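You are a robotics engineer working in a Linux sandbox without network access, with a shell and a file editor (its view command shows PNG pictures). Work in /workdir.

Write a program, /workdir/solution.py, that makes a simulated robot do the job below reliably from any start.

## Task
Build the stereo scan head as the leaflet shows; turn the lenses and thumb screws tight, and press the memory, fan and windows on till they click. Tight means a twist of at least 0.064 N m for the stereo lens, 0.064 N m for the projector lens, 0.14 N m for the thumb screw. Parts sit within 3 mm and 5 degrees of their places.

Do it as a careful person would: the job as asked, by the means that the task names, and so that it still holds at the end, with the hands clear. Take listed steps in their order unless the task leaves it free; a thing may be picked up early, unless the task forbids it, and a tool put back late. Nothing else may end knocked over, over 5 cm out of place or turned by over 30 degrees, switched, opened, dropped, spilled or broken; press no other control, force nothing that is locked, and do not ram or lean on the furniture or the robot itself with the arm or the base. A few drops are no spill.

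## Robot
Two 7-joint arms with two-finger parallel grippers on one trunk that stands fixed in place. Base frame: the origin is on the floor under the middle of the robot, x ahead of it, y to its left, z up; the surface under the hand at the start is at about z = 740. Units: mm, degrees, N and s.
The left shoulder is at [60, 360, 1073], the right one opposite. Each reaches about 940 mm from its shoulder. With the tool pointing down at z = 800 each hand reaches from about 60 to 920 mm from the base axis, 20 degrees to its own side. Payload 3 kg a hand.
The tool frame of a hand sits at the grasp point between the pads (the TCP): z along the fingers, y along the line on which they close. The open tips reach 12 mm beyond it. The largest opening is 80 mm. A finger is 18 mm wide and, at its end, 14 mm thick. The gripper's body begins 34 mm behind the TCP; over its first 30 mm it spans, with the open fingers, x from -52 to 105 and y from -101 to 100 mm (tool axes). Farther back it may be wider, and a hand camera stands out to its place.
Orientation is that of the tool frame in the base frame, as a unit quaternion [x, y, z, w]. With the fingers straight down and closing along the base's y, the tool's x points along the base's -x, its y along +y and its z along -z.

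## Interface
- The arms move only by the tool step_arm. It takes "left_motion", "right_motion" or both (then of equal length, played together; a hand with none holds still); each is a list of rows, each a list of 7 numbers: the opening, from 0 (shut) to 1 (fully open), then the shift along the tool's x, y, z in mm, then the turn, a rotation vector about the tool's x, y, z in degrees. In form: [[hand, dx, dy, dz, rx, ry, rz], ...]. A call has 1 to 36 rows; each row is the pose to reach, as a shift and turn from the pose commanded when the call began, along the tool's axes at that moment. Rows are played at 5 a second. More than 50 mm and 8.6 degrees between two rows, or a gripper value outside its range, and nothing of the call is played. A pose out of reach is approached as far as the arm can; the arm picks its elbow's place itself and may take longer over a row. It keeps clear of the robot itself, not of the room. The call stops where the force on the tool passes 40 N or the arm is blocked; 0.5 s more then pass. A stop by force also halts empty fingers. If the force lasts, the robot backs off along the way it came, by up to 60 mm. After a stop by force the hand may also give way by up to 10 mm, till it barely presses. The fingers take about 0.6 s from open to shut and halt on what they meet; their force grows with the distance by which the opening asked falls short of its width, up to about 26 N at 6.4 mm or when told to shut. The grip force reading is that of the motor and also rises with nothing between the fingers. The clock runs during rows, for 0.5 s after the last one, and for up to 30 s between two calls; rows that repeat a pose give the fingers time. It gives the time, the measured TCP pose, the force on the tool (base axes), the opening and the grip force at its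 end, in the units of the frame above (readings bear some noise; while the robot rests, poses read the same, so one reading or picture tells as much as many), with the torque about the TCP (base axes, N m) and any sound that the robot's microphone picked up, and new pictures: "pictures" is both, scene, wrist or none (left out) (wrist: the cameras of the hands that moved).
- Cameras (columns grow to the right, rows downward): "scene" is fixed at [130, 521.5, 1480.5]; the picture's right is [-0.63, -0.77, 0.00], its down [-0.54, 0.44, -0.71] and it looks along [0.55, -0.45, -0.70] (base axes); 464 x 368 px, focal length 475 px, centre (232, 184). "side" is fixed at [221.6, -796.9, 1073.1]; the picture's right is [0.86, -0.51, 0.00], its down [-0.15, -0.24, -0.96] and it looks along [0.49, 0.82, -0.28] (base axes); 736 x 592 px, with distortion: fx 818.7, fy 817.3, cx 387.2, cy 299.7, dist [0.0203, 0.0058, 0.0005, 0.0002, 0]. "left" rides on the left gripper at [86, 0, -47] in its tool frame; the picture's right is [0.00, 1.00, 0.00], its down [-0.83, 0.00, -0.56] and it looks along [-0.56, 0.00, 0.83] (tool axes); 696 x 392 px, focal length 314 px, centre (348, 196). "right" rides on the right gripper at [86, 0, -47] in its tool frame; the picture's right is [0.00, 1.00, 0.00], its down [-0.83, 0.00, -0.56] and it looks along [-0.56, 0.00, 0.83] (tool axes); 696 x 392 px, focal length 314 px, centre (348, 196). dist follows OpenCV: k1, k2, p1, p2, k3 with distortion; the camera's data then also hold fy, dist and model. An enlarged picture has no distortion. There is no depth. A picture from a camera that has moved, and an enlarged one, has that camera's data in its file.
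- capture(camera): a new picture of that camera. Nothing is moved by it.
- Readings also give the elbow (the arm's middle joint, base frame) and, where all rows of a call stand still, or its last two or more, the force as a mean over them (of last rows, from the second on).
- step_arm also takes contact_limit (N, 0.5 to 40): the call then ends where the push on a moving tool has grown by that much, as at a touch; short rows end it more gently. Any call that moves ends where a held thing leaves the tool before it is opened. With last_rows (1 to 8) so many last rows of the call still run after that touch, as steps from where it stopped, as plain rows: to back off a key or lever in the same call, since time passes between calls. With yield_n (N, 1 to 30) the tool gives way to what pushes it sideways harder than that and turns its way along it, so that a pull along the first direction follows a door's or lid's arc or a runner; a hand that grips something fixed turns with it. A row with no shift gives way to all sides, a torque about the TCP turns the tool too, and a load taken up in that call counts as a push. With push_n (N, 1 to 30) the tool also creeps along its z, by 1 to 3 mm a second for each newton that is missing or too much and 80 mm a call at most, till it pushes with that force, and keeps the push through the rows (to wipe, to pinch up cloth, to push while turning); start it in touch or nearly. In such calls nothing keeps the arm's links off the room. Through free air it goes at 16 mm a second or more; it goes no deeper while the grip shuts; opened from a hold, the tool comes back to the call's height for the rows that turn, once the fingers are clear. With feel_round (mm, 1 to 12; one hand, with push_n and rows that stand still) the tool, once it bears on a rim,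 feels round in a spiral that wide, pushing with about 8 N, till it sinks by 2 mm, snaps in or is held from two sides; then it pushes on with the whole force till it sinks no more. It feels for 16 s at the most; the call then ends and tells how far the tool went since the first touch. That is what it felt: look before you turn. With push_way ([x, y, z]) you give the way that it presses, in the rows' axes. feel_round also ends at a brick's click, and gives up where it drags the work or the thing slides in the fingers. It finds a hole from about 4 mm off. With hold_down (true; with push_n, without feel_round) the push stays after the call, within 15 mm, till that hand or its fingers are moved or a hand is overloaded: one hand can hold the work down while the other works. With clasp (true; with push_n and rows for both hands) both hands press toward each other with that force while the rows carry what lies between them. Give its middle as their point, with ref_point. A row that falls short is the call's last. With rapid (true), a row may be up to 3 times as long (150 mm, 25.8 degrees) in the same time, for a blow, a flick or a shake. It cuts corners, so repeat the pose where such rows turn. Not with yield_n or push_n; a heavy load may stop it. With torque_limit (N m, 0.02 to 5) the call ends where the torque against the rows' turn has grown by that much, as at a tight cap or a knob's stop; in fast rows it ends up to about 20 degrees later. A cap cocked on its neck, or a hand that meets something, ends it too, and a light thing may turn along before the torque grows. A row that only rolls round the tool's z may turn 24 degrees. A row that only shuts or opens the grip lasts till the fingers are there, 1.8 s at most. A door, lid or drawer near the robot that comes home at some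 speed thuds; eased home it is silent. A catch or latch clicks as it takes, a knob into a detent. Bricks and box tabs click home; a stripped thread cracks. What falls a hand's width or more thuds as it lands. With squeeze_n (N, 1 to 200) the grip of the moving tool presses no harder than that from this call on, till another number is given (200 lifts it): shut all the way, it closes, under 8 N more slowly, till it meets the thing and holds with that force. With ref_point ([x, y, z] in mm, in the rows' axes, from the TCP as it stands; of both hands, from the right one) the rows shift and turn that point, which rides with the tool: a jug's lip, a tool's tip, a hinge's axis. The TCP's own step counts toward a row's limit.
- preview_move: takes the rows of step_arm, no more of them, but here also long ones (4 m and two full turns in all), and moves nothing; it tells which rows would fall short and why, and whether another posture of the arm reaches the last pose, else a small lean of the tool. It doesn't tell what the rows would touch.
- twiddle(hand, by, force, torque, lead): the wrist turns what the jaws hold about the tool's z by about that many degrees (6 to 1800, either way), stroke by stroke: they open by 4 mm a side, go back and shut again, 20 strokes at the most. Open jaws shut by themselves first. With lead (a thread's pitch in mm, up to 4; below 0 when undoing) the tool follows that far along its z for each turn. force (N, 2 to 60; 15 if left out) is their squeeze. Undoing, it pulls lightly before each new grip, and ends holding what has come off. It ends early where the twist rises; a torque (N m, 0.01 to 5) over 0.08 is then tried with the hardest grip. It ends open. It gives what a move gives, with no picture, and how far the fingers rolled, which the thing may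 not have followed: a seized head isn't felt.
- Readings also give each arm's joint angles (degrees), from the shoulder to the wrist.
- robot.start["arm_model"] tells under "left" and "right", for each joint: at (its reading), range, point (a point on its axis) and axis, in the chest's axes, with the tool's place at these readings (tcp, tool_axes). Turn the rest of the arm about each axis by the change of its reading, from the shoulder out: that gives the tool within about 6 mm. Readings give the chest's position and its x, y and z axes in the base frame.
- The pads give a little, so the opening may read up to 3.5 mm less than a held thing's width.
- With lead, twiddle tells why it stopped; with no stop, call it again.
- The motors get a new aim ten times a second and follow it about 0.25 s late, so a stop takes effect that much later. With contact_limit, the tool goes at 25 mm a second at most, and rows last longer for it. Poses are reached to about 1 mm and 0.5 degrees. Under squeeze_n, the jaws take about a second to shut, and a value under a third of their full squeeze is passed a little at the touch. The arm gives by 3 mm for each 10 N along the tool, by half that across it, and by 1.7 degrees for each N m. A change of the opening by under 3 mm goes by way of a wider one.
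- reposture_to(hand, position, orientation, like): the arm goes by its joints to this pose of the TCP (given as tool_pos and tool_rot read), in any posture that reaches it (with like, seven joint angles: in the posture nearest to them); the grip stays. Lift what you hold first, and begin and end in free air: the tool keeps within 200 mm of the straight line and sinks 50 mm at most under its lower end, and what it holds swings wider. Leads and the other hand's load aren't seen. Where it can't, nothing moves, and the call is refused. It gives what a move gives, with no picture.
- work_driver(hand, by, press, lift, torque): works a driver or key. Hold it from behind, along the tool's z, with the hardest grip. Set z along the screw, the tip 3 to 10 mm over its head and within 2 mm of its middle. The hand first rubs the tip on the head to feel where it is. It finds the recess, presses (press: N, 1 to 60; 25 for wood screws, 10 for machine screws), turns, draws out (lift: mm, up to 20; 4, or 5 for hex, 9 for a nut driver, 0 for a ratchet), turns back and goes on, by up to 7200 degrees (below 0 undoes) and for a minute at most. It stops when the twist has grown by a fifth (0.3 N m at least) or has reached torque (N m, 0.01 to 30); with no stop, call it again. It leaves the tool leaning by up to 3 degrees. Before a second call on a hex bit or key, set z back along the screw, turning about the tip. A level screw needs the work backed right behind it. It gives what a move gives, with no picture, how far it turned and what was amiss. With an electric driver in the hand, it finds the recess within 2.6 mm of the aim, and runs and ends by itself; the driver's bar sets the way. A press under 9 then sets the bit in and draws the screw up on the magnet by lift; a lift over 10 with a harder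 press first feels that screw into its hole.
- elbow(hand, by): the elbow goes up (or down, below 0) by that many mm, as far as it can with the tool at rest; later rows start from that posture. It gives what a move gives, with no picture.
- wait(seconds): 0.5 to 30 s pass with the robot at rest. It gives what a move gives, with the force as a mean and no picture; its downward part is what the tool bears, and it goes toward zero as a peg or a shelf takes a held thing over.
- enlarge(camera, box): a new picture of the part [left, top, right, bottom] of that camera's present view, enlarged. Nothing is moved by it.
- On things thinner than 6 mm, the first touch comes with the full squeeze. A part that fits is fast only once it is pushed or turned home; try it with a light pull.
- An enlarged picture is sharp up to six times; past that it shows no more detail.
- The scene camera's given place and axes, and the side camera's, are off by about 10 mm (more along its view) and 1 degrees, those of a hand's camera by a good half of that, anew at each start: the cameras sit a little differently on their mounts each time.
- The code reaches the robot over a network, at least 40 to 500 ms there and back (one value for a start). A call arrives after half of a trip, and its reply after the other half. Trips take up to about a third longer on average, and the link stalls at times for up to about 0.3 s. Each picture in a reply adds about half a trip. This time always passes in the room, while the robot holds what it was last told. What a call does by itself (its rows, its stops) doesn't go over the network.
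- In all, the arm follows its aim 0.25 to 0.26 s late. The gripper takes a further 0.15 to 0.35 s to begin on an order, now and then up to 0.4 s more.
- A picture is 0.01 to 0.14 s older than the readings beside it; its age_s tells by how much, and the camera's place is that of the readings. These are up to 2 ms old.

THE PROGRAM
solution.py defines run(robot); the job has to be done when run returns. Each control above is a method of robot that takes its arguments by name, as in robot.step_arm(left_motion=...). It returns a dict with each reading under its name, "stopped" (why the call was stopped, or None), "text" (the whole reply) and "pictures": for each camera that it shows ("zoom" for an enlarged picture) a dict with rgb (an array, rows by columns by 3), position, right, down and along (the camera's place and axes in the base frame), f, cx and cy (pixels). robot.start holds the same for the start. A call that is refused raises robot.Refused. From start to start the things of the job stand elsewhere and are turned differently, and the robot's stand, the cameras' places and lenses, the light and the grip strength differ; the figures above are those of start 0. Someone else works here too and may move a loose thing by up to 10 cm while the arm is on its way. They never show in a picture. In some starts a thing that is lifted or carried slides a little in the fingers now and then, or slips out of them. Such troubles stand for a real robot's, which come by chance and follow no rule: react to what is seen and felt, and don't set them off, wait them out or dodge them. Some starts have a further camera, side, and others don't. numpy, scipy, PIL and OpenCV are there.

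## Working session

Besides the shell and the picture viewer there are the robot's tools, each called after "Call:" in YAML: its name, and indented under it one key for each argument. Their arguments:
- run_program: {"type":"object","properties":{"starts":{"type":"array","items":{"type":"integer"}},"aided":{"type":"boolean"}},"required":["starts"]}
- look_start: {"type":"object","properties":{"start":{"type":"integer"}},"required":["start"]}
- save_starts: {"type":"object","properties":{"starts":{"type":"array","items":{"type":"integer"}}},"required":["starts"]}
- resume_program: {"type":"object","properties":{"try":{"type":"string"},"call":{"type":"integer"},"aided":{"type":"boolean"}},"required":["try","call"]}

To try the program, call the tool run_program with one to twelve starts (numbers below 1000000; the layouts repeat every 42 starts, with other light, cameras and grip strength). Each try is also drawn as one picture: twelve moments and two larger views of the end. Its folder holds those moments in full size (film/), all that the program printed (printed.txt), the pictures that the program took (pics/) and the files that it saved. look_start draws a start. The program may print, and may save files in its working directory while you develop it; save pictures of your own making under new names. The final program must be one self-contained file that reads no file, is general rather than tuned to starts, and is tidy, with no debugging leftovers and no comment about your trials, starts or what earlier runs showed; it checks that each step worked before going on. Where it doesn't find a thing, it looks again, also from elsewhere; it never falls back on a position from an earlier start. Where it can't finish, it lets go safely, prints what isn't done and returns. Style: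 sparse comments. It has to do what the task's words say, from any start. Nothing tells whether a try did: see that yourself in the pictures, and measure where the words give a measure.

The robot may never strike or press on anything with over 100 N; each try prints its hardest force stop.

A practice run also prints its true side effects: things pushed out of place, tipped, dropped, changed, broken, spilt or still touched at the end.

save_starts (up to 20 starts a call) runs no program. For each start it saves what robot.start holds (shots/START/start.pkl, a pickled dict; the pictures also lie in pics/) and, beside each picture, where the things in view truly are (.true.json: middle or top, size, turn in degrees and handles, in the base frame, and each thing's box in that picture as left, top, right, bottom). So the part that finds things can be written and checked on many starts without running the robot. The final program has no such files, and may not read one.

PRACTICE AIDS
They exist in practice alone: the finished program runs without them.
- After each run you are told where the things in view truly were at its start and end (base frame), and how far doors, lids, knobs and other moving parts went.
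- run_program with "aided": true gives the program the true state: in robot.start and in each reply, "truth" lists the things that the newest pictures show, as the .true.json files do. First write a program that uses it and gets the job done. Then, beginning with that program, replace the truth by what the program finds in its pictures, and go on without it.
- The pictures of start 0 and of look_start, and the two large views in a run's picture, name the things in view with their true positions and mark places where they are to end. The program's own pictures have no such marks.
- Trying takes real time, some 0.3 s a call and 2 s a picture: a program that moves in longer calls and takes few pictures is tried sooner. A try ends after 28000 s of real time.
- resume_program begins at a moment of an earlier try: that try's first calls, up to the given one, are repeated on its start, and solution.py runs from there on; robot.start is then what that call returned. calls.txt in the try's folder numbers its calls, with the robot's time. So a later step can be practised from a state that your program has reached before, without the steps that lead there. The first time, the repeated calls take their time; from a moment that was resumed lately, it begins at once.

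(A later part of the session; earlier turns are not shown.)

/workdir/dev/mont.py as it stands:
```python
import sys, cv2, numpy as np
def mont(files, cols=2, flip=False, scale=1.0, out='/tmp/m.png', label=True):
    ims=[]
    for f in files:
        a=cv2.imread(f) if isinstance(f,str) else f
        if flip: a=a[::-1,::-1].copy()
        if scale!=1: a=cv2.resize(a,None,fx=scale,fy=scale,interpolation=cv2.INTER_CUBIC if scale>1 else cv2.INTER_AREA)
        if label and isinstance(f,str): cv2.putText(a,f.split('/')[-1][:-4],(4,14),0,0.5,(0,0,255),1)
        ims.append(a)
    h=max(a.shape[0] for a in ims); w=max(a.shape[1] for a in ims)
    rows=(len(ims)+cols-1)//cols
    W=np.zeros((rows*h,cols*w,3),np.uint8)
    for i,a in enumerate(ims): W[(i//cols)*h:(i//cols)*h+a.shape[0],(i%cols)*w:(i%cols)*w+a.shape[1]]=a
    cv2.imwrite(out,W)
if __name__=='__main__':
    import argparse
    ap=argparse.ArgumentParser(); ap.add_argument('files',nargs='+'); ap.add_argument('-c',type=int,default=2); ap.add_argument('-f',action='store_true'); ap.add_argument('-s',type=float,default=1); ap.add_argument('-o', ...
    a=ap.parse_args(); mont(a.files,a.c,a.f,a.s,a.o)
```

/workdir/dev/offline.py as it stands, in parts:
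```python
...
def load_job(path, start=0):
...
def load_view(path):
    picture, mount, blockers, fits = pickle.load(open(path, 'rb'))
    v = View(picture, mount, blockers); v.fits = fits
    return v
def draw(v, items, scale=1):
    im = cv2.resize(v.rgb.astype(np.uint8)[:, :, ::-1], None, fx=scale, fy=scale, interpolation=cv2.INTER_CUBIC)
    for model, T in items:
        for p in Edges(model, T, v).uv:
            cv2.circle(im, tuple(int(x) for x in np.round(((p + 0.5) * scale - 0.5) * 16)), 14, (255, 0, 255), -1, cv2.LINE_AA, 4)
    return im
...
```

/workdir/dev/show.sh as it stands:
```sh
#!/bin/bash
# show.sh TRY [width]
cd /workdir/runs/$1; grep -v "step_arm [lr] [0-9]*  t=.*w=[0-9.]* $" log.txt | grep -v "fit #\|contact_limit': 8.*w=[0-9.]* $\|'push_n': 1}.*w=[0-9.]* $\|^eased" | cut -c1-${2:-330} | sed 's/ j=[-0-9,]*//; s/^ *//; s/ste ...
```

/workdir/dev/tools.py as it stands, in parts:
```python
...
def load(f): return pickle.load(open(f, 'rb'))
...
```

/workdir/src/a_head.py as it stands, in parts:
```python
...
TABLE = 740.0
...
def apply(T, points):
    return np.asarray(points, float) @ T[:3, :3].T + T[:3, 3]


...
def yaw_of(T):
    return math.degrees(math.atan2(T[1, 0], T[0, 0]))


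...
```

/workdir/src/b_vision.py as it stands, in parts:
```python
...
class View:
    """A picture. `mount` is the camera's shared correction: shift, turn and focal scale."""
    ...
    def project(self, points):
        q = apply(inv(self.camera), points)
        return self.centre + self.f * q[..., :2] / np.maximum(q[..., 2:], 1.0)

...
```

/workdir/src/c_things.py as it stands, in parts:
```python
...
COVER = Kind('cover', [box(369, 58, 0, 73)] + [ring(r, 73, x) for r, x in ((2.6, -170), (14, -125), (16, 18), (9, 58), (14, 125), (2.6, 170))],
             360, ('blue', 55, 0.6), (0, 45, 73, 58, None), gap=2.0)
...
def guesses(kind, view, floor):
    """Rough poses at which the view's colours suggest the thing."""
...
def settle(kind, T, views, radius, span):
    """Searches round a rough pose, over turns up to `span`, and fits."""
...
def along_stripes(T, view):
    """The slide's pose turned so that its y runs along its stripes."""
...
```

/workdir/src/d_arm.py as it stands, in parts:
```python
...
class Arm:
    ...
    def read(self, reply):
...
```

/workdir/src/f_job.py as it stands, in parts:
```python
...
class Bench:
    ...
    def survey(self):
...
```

View /tmp/m.png

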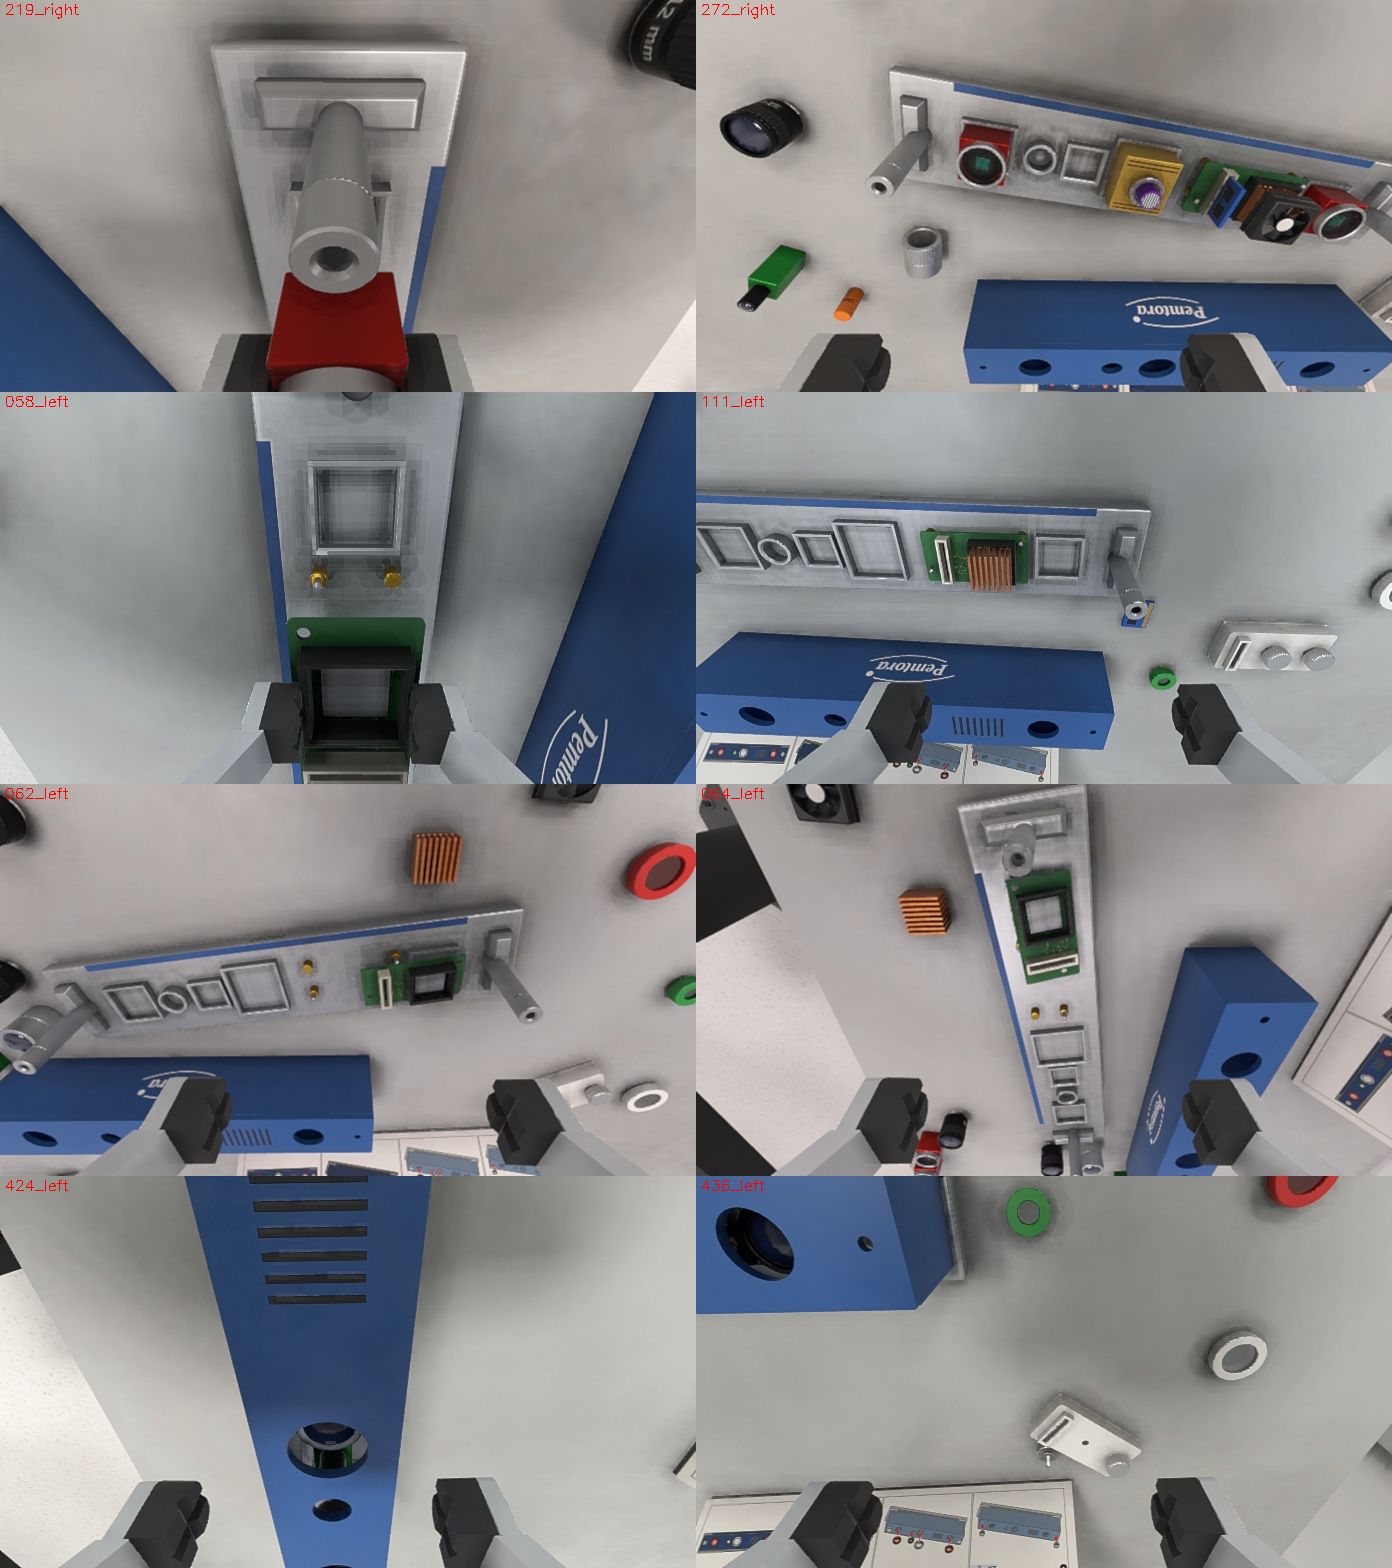

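```bash
cd /workdir && for k in 0 1 4 6 7 8 9; do echo "== $k"; dev/show.sh 025_start$k 200 | sed -n '/checkpoint texture/,/checkpoint cover/p' | grep -v "^#\|^==" | tr '\n' ';' | sed 's/array//g; s/scanner//g' | cut -c1-700; echo; done; cd runs; python3 ../dev/mont.py $(grep -h "fit #.*COVER" 025_start4/log.txt | awk '{print substr($2,2)}' | uniq | head -4 | sed 's/.*/025_start4\/v&.jpg/') $(grep -h "fit #.*COVER" 025_start0/log.txt | awk '{print substr($2,2)}' | uniq | head -4 | sed 's/.*/025_start0\/v&.jpg/') -c 2
```

```text
== 0
relocate 0.44 [-0.01 0. ] 0.16;cover / cover relay right 5.35 [60.86 -1.11 69.28] (([ 9.9 , 10.05, 0. ]), -179.1229028265154) 8;in hand 0.84;SLID 1.63 0.19;cover / cover final right 0.29 [ 0. -0. 71.] (([0., 0., 0.]), 180.0) 7;in hand 0.80;sag 0.04 0.83;level [ 0.41 -0.11 -0.2 ] [-0. 0. -0.];left [ 0.11 -0.05] -0.05 0.86;

== 1
relocate 0.53 [-0.43 -0.19] 0.59;cover / cover relay left 1.89 [-61.45 0. 69.92] (([ 0., -15., 0.]), 0.0) 8;in hand 0.86;sag 0.14 0.76;cover / cover final left 0.40 [-0. 0. 71.] (([ 0., -0., 0.]), 0.0) 7;in hand 0.81;sag 0.16 0.88;level [ 0.03 -0.53 -0. ] [ 0. 0. -0.28];left [-0.44 -0.43] -0.04 0.79;

== 4
relocate 0.46 [0.19 0.27] 0.14;cover / cover relay left 4.54 [-60.86 -0.89 69.32] (([ 7.92, -10.03, 0. ]), -0.7010398744603077) 8;in hand 0.89;SLID 21.74 0.33;cover / cover final left 0.39 [-0. 0. 71.] (([ 0., -0., 0.]), 0.0) 7;in hand 0.80;sag 0.16 0.91;level [0.08 0.14 0.1 ] [ 0.08 -0.08 -0.25];left [-0.25 0.25] 0.07 0.90;

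== 6
relocate 0.45 [-0.03 -0.27] 0.12;cover / cover relay right 0.55 [ 1.45 -0. 69.92] (([ 0., 15., 0.]), 180.0) 8;in hand 0.88;LOST the cover has left the fingers;seek cover 0.90 [828.51 -82.87 740. ] -105.04;cover / cover final right 2.86 [ 1.85 -0. 72.92] (([ 0., 15., 0.]), 180.0) 7;in hand 0.87;sag 0.01 0.87;level [ 0.02 -0.48 -0.49] [-0.27 0.28 -0.07];left [-0.38 -0.17] -0.08 0.69;

== 7
relocate 0.49 [ 0. -0.11] 0.09;cover / cover relay right 1.11 [ 1.45 -0.24 69.92] (([ 1.95, 15. , 0. ]), -179.7366687293385) 8;in hand 0.95;sag 0.02 0.94;cover / cover final right 0.53 [ 0. -0. 71.] (([0., 0., 0.]), 180.0) 7;in hand 0.85;sag 0.02 0.83;level [0.4 1.11 0.2 ] [ 0.16 -0.01 0.06];left [-0.32 0.8 ] 0.00 0.81;

== 8
relocate 0.49 [0.06 0.08] 0.01;seek cover 0.84 [861.52 41.81 740. ] -82.78;cover / cover relay left 5.22 [-60.86 -1.11 69.28] (([ 9.9 , -10.05, 0. ]), -0.877097173484614) 8;in hand 0.85;SLID 23.16 0.20;cover / cover final right 0.46 [ 0. -0. 71.] (([0., 0., 0.]), 180.0) 7;in hand 0.82;sag 0.04 0.77;level [-0.32 0.21 0. ] [ 0.11 -0.23 -0.01];left [-0.35 -0.42] -0.08 0.85;

== 9
relocate 0.44 [-0.01 -0.35] 0.10;cover / cover relay right 3.23 [ 0.86 -0.89 69.32] (([ 7.92, 10.03, 0. ]), -179.2989601255397) 8;in hand 0.88;sag 0.25 0.84;cover / cover final right 0.69 [ 0. -0. 71.] (([0., 0., 0.]), 180.0) 7;in hand 0.83;sag 0.28 0.80;level [-0.19 0.43 0.1 ] [ 0. -0. -0.13];left [-0.17 -0.4 ] -0.09 0.84;
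```

View /tmp/m.png

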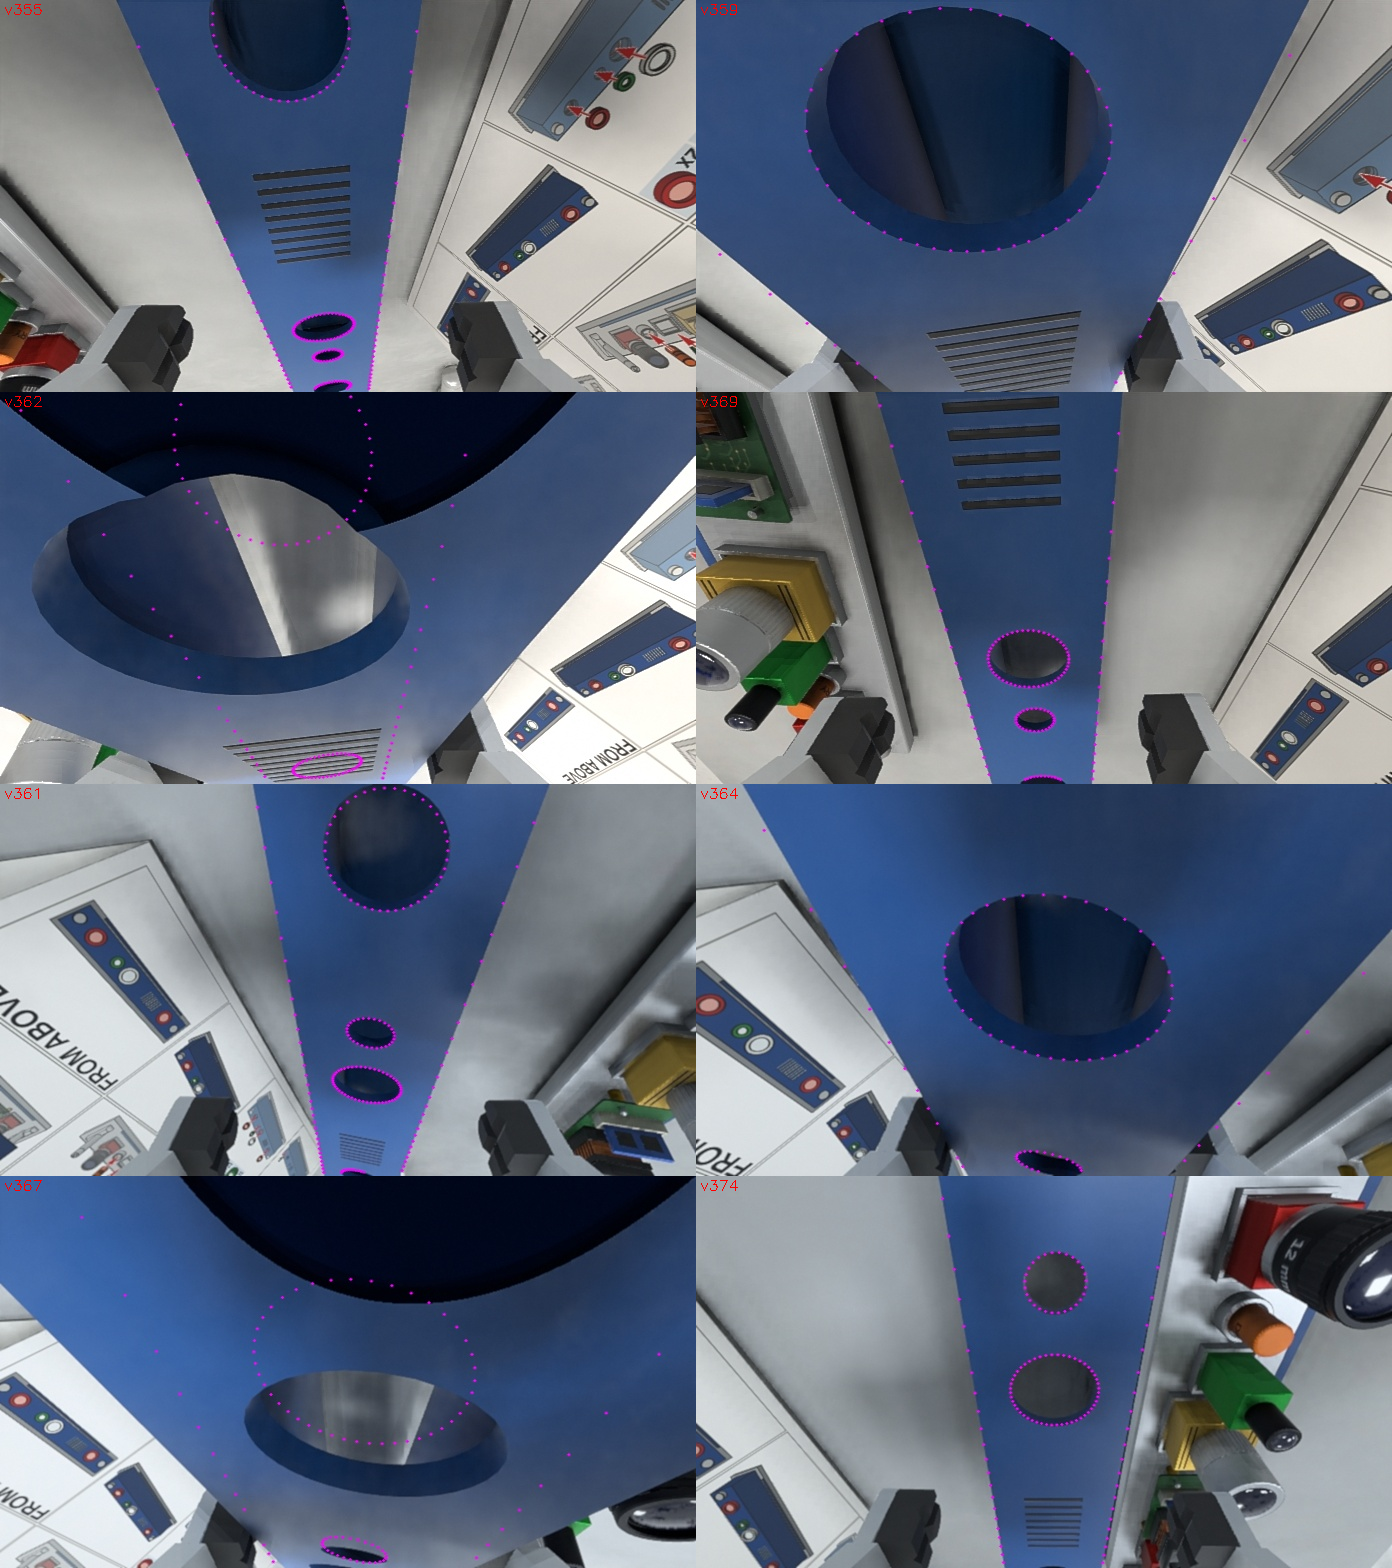

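```bash
cd /workdir && cat > /tmp/c.py <<'EOF'
exec(open('/workdir/dev/offline.py').read())
S=pickle.load(open('/workdir/runs/025_start8/survey.pkl','rb'))
views=[View(p,m,b) for p,m,b in S]
job=load_job('/workdir/runs/025_start8/ck_036.pkl' if glob.glob('/workdir/runs/025_start8/ck_036.pkl') else sorted(glob.glob('/workdir/runs/025_start8/ck_*.pkl'))[0],8)
print([t.kind.name for t in job.things])
vs=views[8:15]
for i,v in enumerate(vs):
    for T in guesses(COVER,v,TABLE):
        F,s=settle(COVER,T,vs,20,3); print(i,T[:2,3],round(yaw_of(T),1),F[:2,3],round(yaw_of(F),1),round(s,2))
# slide
truth={0:-95,1:-85,2:-100,4:-92,6:-90,7:-79,8:-109,9:-85}; ims=[]
for k,t in truth.items():
    out=[]
    for f in sorted(glob.glob('/workdir/runs/025_start%d/v*.pkl'%k)):
        fits=pickle.load(open(f,'rb'))[3]
        if fits[0][0]==['SLIDE']:
            v=load_view(f); T=fits[-1][2]
            out.append('%s %.1f/%.1f'%(f[-7:-4],yaw_of(T),yaw_of(along_stripes(T,v))))
            if k in (4,8):
                c=v.project(apply(T,[0,0,12])).astype(int); im=draw(v,[],2); im=cv2.copyMakeBorder(im,120,120,120,120,0); ims.append(im[2*c[1]:2*c[1]+240,2*c[0]:2*c[0]+240])
    print(k,t,out)
mont(ims,5)
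EOF
python3 /tmp/c.py
```

```text
['chassis', 'rack', 'memory module', 'thumb screw', 'thumb screw', 'processor board', 'heat sink', 'fan', 'red window', 'red window', 'green window', 'white window', 'pattern projector', 'camera module', 'camera module', 'texture camera', 'drying cartridge', 'stripe slide', 'stereo lens', 'stereo lens', 'projector lens']
0 [838.87 119.09] -101.4 [833.29 137.33] -104.0 0.09
0 [822.03  35.68] -101.4 [819.79  46.13] -99.0 0.11
0 [ 764.35 -156.51] -164.8 [ 778.11 -138.25] -166.3 0.1
0 [ 969.52 -100.94] -164.8 [ 987.25 -101.71] -167.2 0.12
1 [851.83  40.07] -97.9 [873.47  42.36] -96.3 0.22
1 [833.06 -95.92] -97.9 [838.17 -98.39] -100.1 0.15
2 [892.16  26.22] -105.0 [906.28  38.87] -104.3 0.19
2 [ 849.79 -131.96] -105.0 [ 842.01 -122.23] -103.2 0.14
3 [802.98  35.11] -77.5 [818.72  36.49] -75.4 0.15
3 [810.58   0.72] -77.5 [817.73  22.98] -75.0 0.1
4 [813.18  -1.26] -56.1 [810.42  20.98] -54.7 0.13
4 [ 911.5  -147.67] -56.1 [ 917.24 -119.86] -58.1 0.12
5 [849.25  38.7 ] -80.1 [860.03  42.02] -82.9 0.81
5 [ 877.6  -123.39] -80.1 [ 878.01 -102.11] -82.9 0.2
6 [857.24  38.76] -89.6 [867.32  42.48] -86.3 0.32
6 [857.89 -50.74] -89.6 [873.92 -30.36] -87.6 0.12
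0 -95 ['218 -90.0/-69.7', '220 -69.7/-70.5', '224 -70.6/-67.2', '227 -96.7/-87.0', '234 -96.5/-95.6']
1 -85 ['205 -90.0/-107.1', '207 -107.1/-106.6', '211 -106.4/-105.3', '214 -87.3/-86.4', '222 -87.2/-87.1']
2 -100 ['201 -90.0/-107.1', '203 -107.1/-106.5', '207 -106.5/-97.8', '210 -99.7/-97.8', '224 -100.2/-99.8']
4 -92 ['197 -90.0/-69.7', '199 -69.7/-70.7', '207 -70.7/-70.0', '210 -89.2/-91.4', '219 -88.7/-92.9']
6 -90 ['214 -90.0/-87.1', '217 -87.0/-80.6', '220 -91.6/-83.5', '230 -91.8/-91.2']
7 -79 ['175 -90.0/-55.3', '177 -55.3/-56.4', '181 -56.4/-92.9', '184 -80.2/-80.3', '192 -80.2/-80.2']
8 -109 ['217 -90.0/-106.5', '219 -106.5/-105.7', '228 -105.5/-104.4', '231 -105.1/-97.0', '239 -105.0/-104.9']
9 -85 ['211 -90.0/-125.5', '213 -125.5/-125.0', '217 -124.8/-124.5', '220 -85.7/-83.2', '228 -86.3/-86.4']
```

View /tmp/m.png

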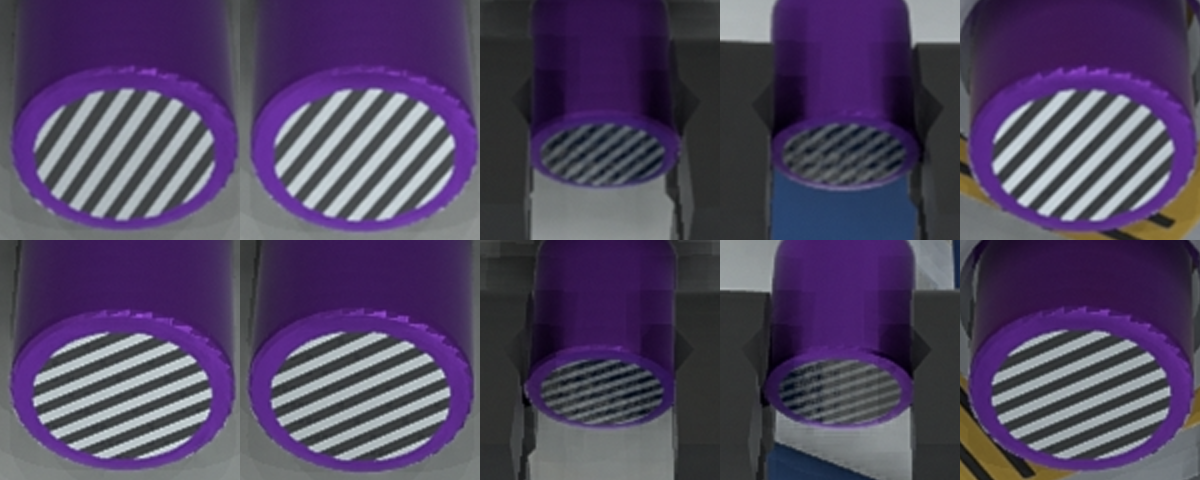

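```bash
cd /workdir && dev/show.sh 025_start8 220 | sed -n '/checkpoint right camera/,/checkpoint projector lens/p' | cut -c1-200; echo; for k in 0 1 4 6 7 8 9; do echo "== $k $(awk '/ final /{split($0,a," / "); n=a[1]} /twiddle/{match($0,/p=\[[^]]*\]/); split(substr($0,RSTART+3,RLENGTH-4),p," "); match($0,/rolled: [0-9]*/); if(n!=m) printf "\n   %s:", n; m=n; printf " %s@%s%s", substr($0,RSTART+8,RLENGTH-8), p[3], ($0~/stopped/?"*":"")}' runs/025_start$k/log.txt)"; done; for k in 0 1 4 6 7 8 9; do awk '/ final /{split($0,a," / "); n=a[1]} /   level/{l=$0} /   left /{gsub(/ +/," ",l); match(l,/\[[^]]*\]/); split(substr(l,RSTART+1,RLENGTH-2),p," "); printf "%s ", p[3]} END{print ""}' runs/025_start$k/log.txt; done
```

```text
== checkpoint right camera call 215
slide / stripe slide final right 7.23 [ 0.56 -0.56 20.24] (array([3.54, 3.54, 0. ]), 135.0) 7
slide / stripe slide final right 7.12 [ 0.68 -0.39 20.24] (array([2.5 , 4.33, 0. ]), 150.0) 7
in hand 0.87
sag -0.12 0.88
#233 r 7 {'contact_limit': 6} t=445 p=[670.1 0.7 810. ] F=[-0.4 0.7 0. ] w=13.0 
#235 r 15 {'push_n': 4, 'yield_n': 1.5} t=450 p=[669.5 -1. 800.2] F=[0.4 0.4 3.7] w=13.0 
level [-0.13 0.94 0.1 ] [ 0.13 0.15 -0.27]
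left [-0.07 0.26] -0.16 0.93
== checkpoint slide call 239
projector lens / projector lens final right 0.26 [ 0. -0. 33.] (array([0., 0., 0.]), 165.0) 7
in hand 0.70
sag 0.10 0.76
#254 r 6 {'contact_limit': 6} t=481 p=[668.6 0.7 830.6] F=[-0.3 0. -1. ] w=30.0 
#256 r 21 {'push_n': 4, 'yield_n': 1.5} t=487 p=[669.4 1.7 818.6] F=[0.1 0.3 3. ] w=30.0 
level [-0.59 0.41 3.1 ] [-0.02 -0.16 0.18]
sag -0.03 0.81
#258 r 6 {'push_n': 7, 'yield_n': 1.5} t=490 p=[670. 1.2 815.4] F=[ 0.4 -0.5 2.2] w=30.0 
level [-0.09 1.01 -0.1 ] [-0.02 -0.16 0.18]
#260 twiddle r {'by': 1800, 'force': 15, 'torque': 0.1024, 'lead': 0.8} t=559 p=[669.6 -1.3 814.3] F=[ 0.4 -0.1 -0.2] w=46.9 fingers rolled: 1070.0 | strokes: 7
#261 twiddle r {'by': 1800, 'force': 15, 'torque': 0.1024, 'lead': 0.8} t=582 p=[669.5 -1.6 814.6] F=[ 0.9 -0.1 0.3] w=45.9 fingers rolled: 2.0 | strokes: 2 | stopped: the twist at the wris
left [0.02 0.82] 0.17 0.86
== checkpoint projector lens call 263

== 0 
   projector lens: 1070@813. 2@813.2*
   left lens: 1060@820.9 12@821.1*
   right lens: 1070@818.4 2@818.3*
   left screw: 1070@847.4 890@847.1 415@848.7*
   right screw: 1080@846.8 900@845.3 272@845.3*
== 1 
   projector lens: 1070@814.1 2@814.4*
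   left lens: 1060@817.8 12@817.8*
   right lens: 1060@818.9 12@819.3*
   left screw: 1080@848.1 900@846.8 890@849.6 804@852. 324@851.3*
   right screw: 1070@847. 900@846. 401@845.1*
== 4 
   projector lens: 1070@813.9 2@813.4*
   left lens: 1060@816.6 12@816.3*
   right lens: 1032@818.4*
   left screw: 1080@846.5 900@845.5 268@845.5*
== 6 
   projector lens: 1070@814.6 2@815.5*
   left lens: 1060@818.7 12@819.*
   right lens: 1033@819.4*
   left screw: 1080@850. 890@848.4 272@848.5*
   right screw: 1070@846.6 900@845.3 246@845.5*
== 7 
   projector lens: 1060@814.7 12@815.*
   left lens: 1050@818.1 12@818.4*
   right lens: 1070@818.9 2@818.5*
   left screw: 1080@846.7 890@844.7 232@844.8*
   right screw: 1080@846.8 900@844.6 261@844.5*
== 8 
   projector lens: 1070@814.3 2@814.6*
   left lens: 1060@817.5 12@817.7*
   right lens: 1032@818.5*
   left screw: 1070@849. 900@849.7 220@849.8*
   right screw: 1090@846.2 900@844.7 283@844.5*
== 9 
   projector lens: 1070@814.8 2@814.5*
   left lens: 1060@818.3 12@818.7*
   right lens: 1060@818.8 2@819.1*
   left screw: 1080@846.9 900@846.1 900@848. 900@849.5 890@852.3
-0.1 0.6 0.4 -0.9 0. 0. 0.2 0.6 0.1 0.2 0.1 -0.41 0.2 -0.2 -1.39 -1.18 0.2 0.6 -0.4 0.3 
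0.02 0.49 -0.06 -0.6 0.1 0.1 -0. 0.2 0.3 0.2 0.1 -0.1 0.1 -0. -1.1 -1. 0.4 0.1 0.41 0.2 
0.04 0.3 0.3 -0.6 0.08 -0.2 -0.3 0.9 0.2 0.3 0.1 -0. -0.1 0.1 -1. 
0.12 0.2 0.3 -0.7 -0.1 0. 0.1 0.7 -0.1 0.4 0.1 -0.1 0.2 -0.49 -1.1 -1.1 0.3 0.2 0.1 0.5 
0.18 0.5 0.3 -0.4 0.1 -0.1 0. 0.2 0.3 0.3 0.1 -0.1 -0.1 0.2 -0.6 -0.89 0.3 0.1 0. -0.1 
0. 0.2 0.71 -0.6 0.1 0.1 0. 0.1 -0.1 0.2 0.3 -0.1 0.1 0. -1.2 -1.2 0.3 0.4 0.4 0.3 
0.12 0.4 0.4 -0.4 -0.1 0. 0. 0.5 0.1 0.4 0.2 -0.1 0. 0.1 
```

```bash
cd /workdir; wc -l src/*.py dev/*; ls runs | tail -30
```

```text
    81 src/a_head.py
   288 src/b_vision.py
   191 src/c_things.py
   197 src/d_arm.py
   143 src/e_plan.py
   408 src/f_job.py
    48 dev/base.py
    12 dev/build.py
     2 dev/cal0.pkl
    32 dev/cal0.py
     2 dev/cal1.pkl
     3 dev/cal_s0.pkl
     3 dev/cal_s1.pkl
     4 dev/cal_s2.pkl
     3 dev/cal_s3.pkl
     4 dev/cal_s4.pkl
     3 dev/cal_s5.pkl
     4 dev/cal_s6.pkl
     6 dev/cal_s7.pkl
     6 dev/cal_s8.pkl
     6 dev/cal_s9.pkl
    15 dev/e_ins.py
    17 dev/e_settle.py
    16 dev/e_tiny.py
    13 dev/e_touch.py
    11 dev/e_tw.py
     2 dev/events.sh
     4 dev/lay0.pkl
     6 dev/lay1.pkl
     5 dev/lay2.pkl
     4 dev/lay3.pkl
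     2 dev/lay4.pkl
     7 dev/lay5.pkl
     2 dev/lay6.pkl
     8 dev/lay7.pkl
     4 dev/lay8.pkl
     2 dev/lay9.pkl
    18 dev/mont.py
    22 dev/o1.py
    22 dev/o2.py
    27 dev/o3.py
    21 dev/o4.py
    15 dev/o5.py
    20 dev/o6.py
    26 dev/offline.py
     3 dev/show.sh
    14 dev/t_cal.py
    22 dev/t_cover.py
    38 dev/t_dims.py
    23 dev/t_find.py
    30 dev/t_plan.py
    26 dev/t_sag.py
    73 dev/tools.py
    76 dev/x_run.py
    21 dev/x_survey.py
  2061 total
014_start0
015_start0
016_start0
017_start0
018_start0
019_start0
020_start0
021_start0
022_start0
023_start0
024_start0
024_start1
024_start2
024_start3
024_start4
024_start5
024_start6
024_start7
024_start8
024_start9
025_start0
025_start1
025_start2
025_start3
025_start4
025_start5
025_start6
025_start7
025_start8
025_start9
```

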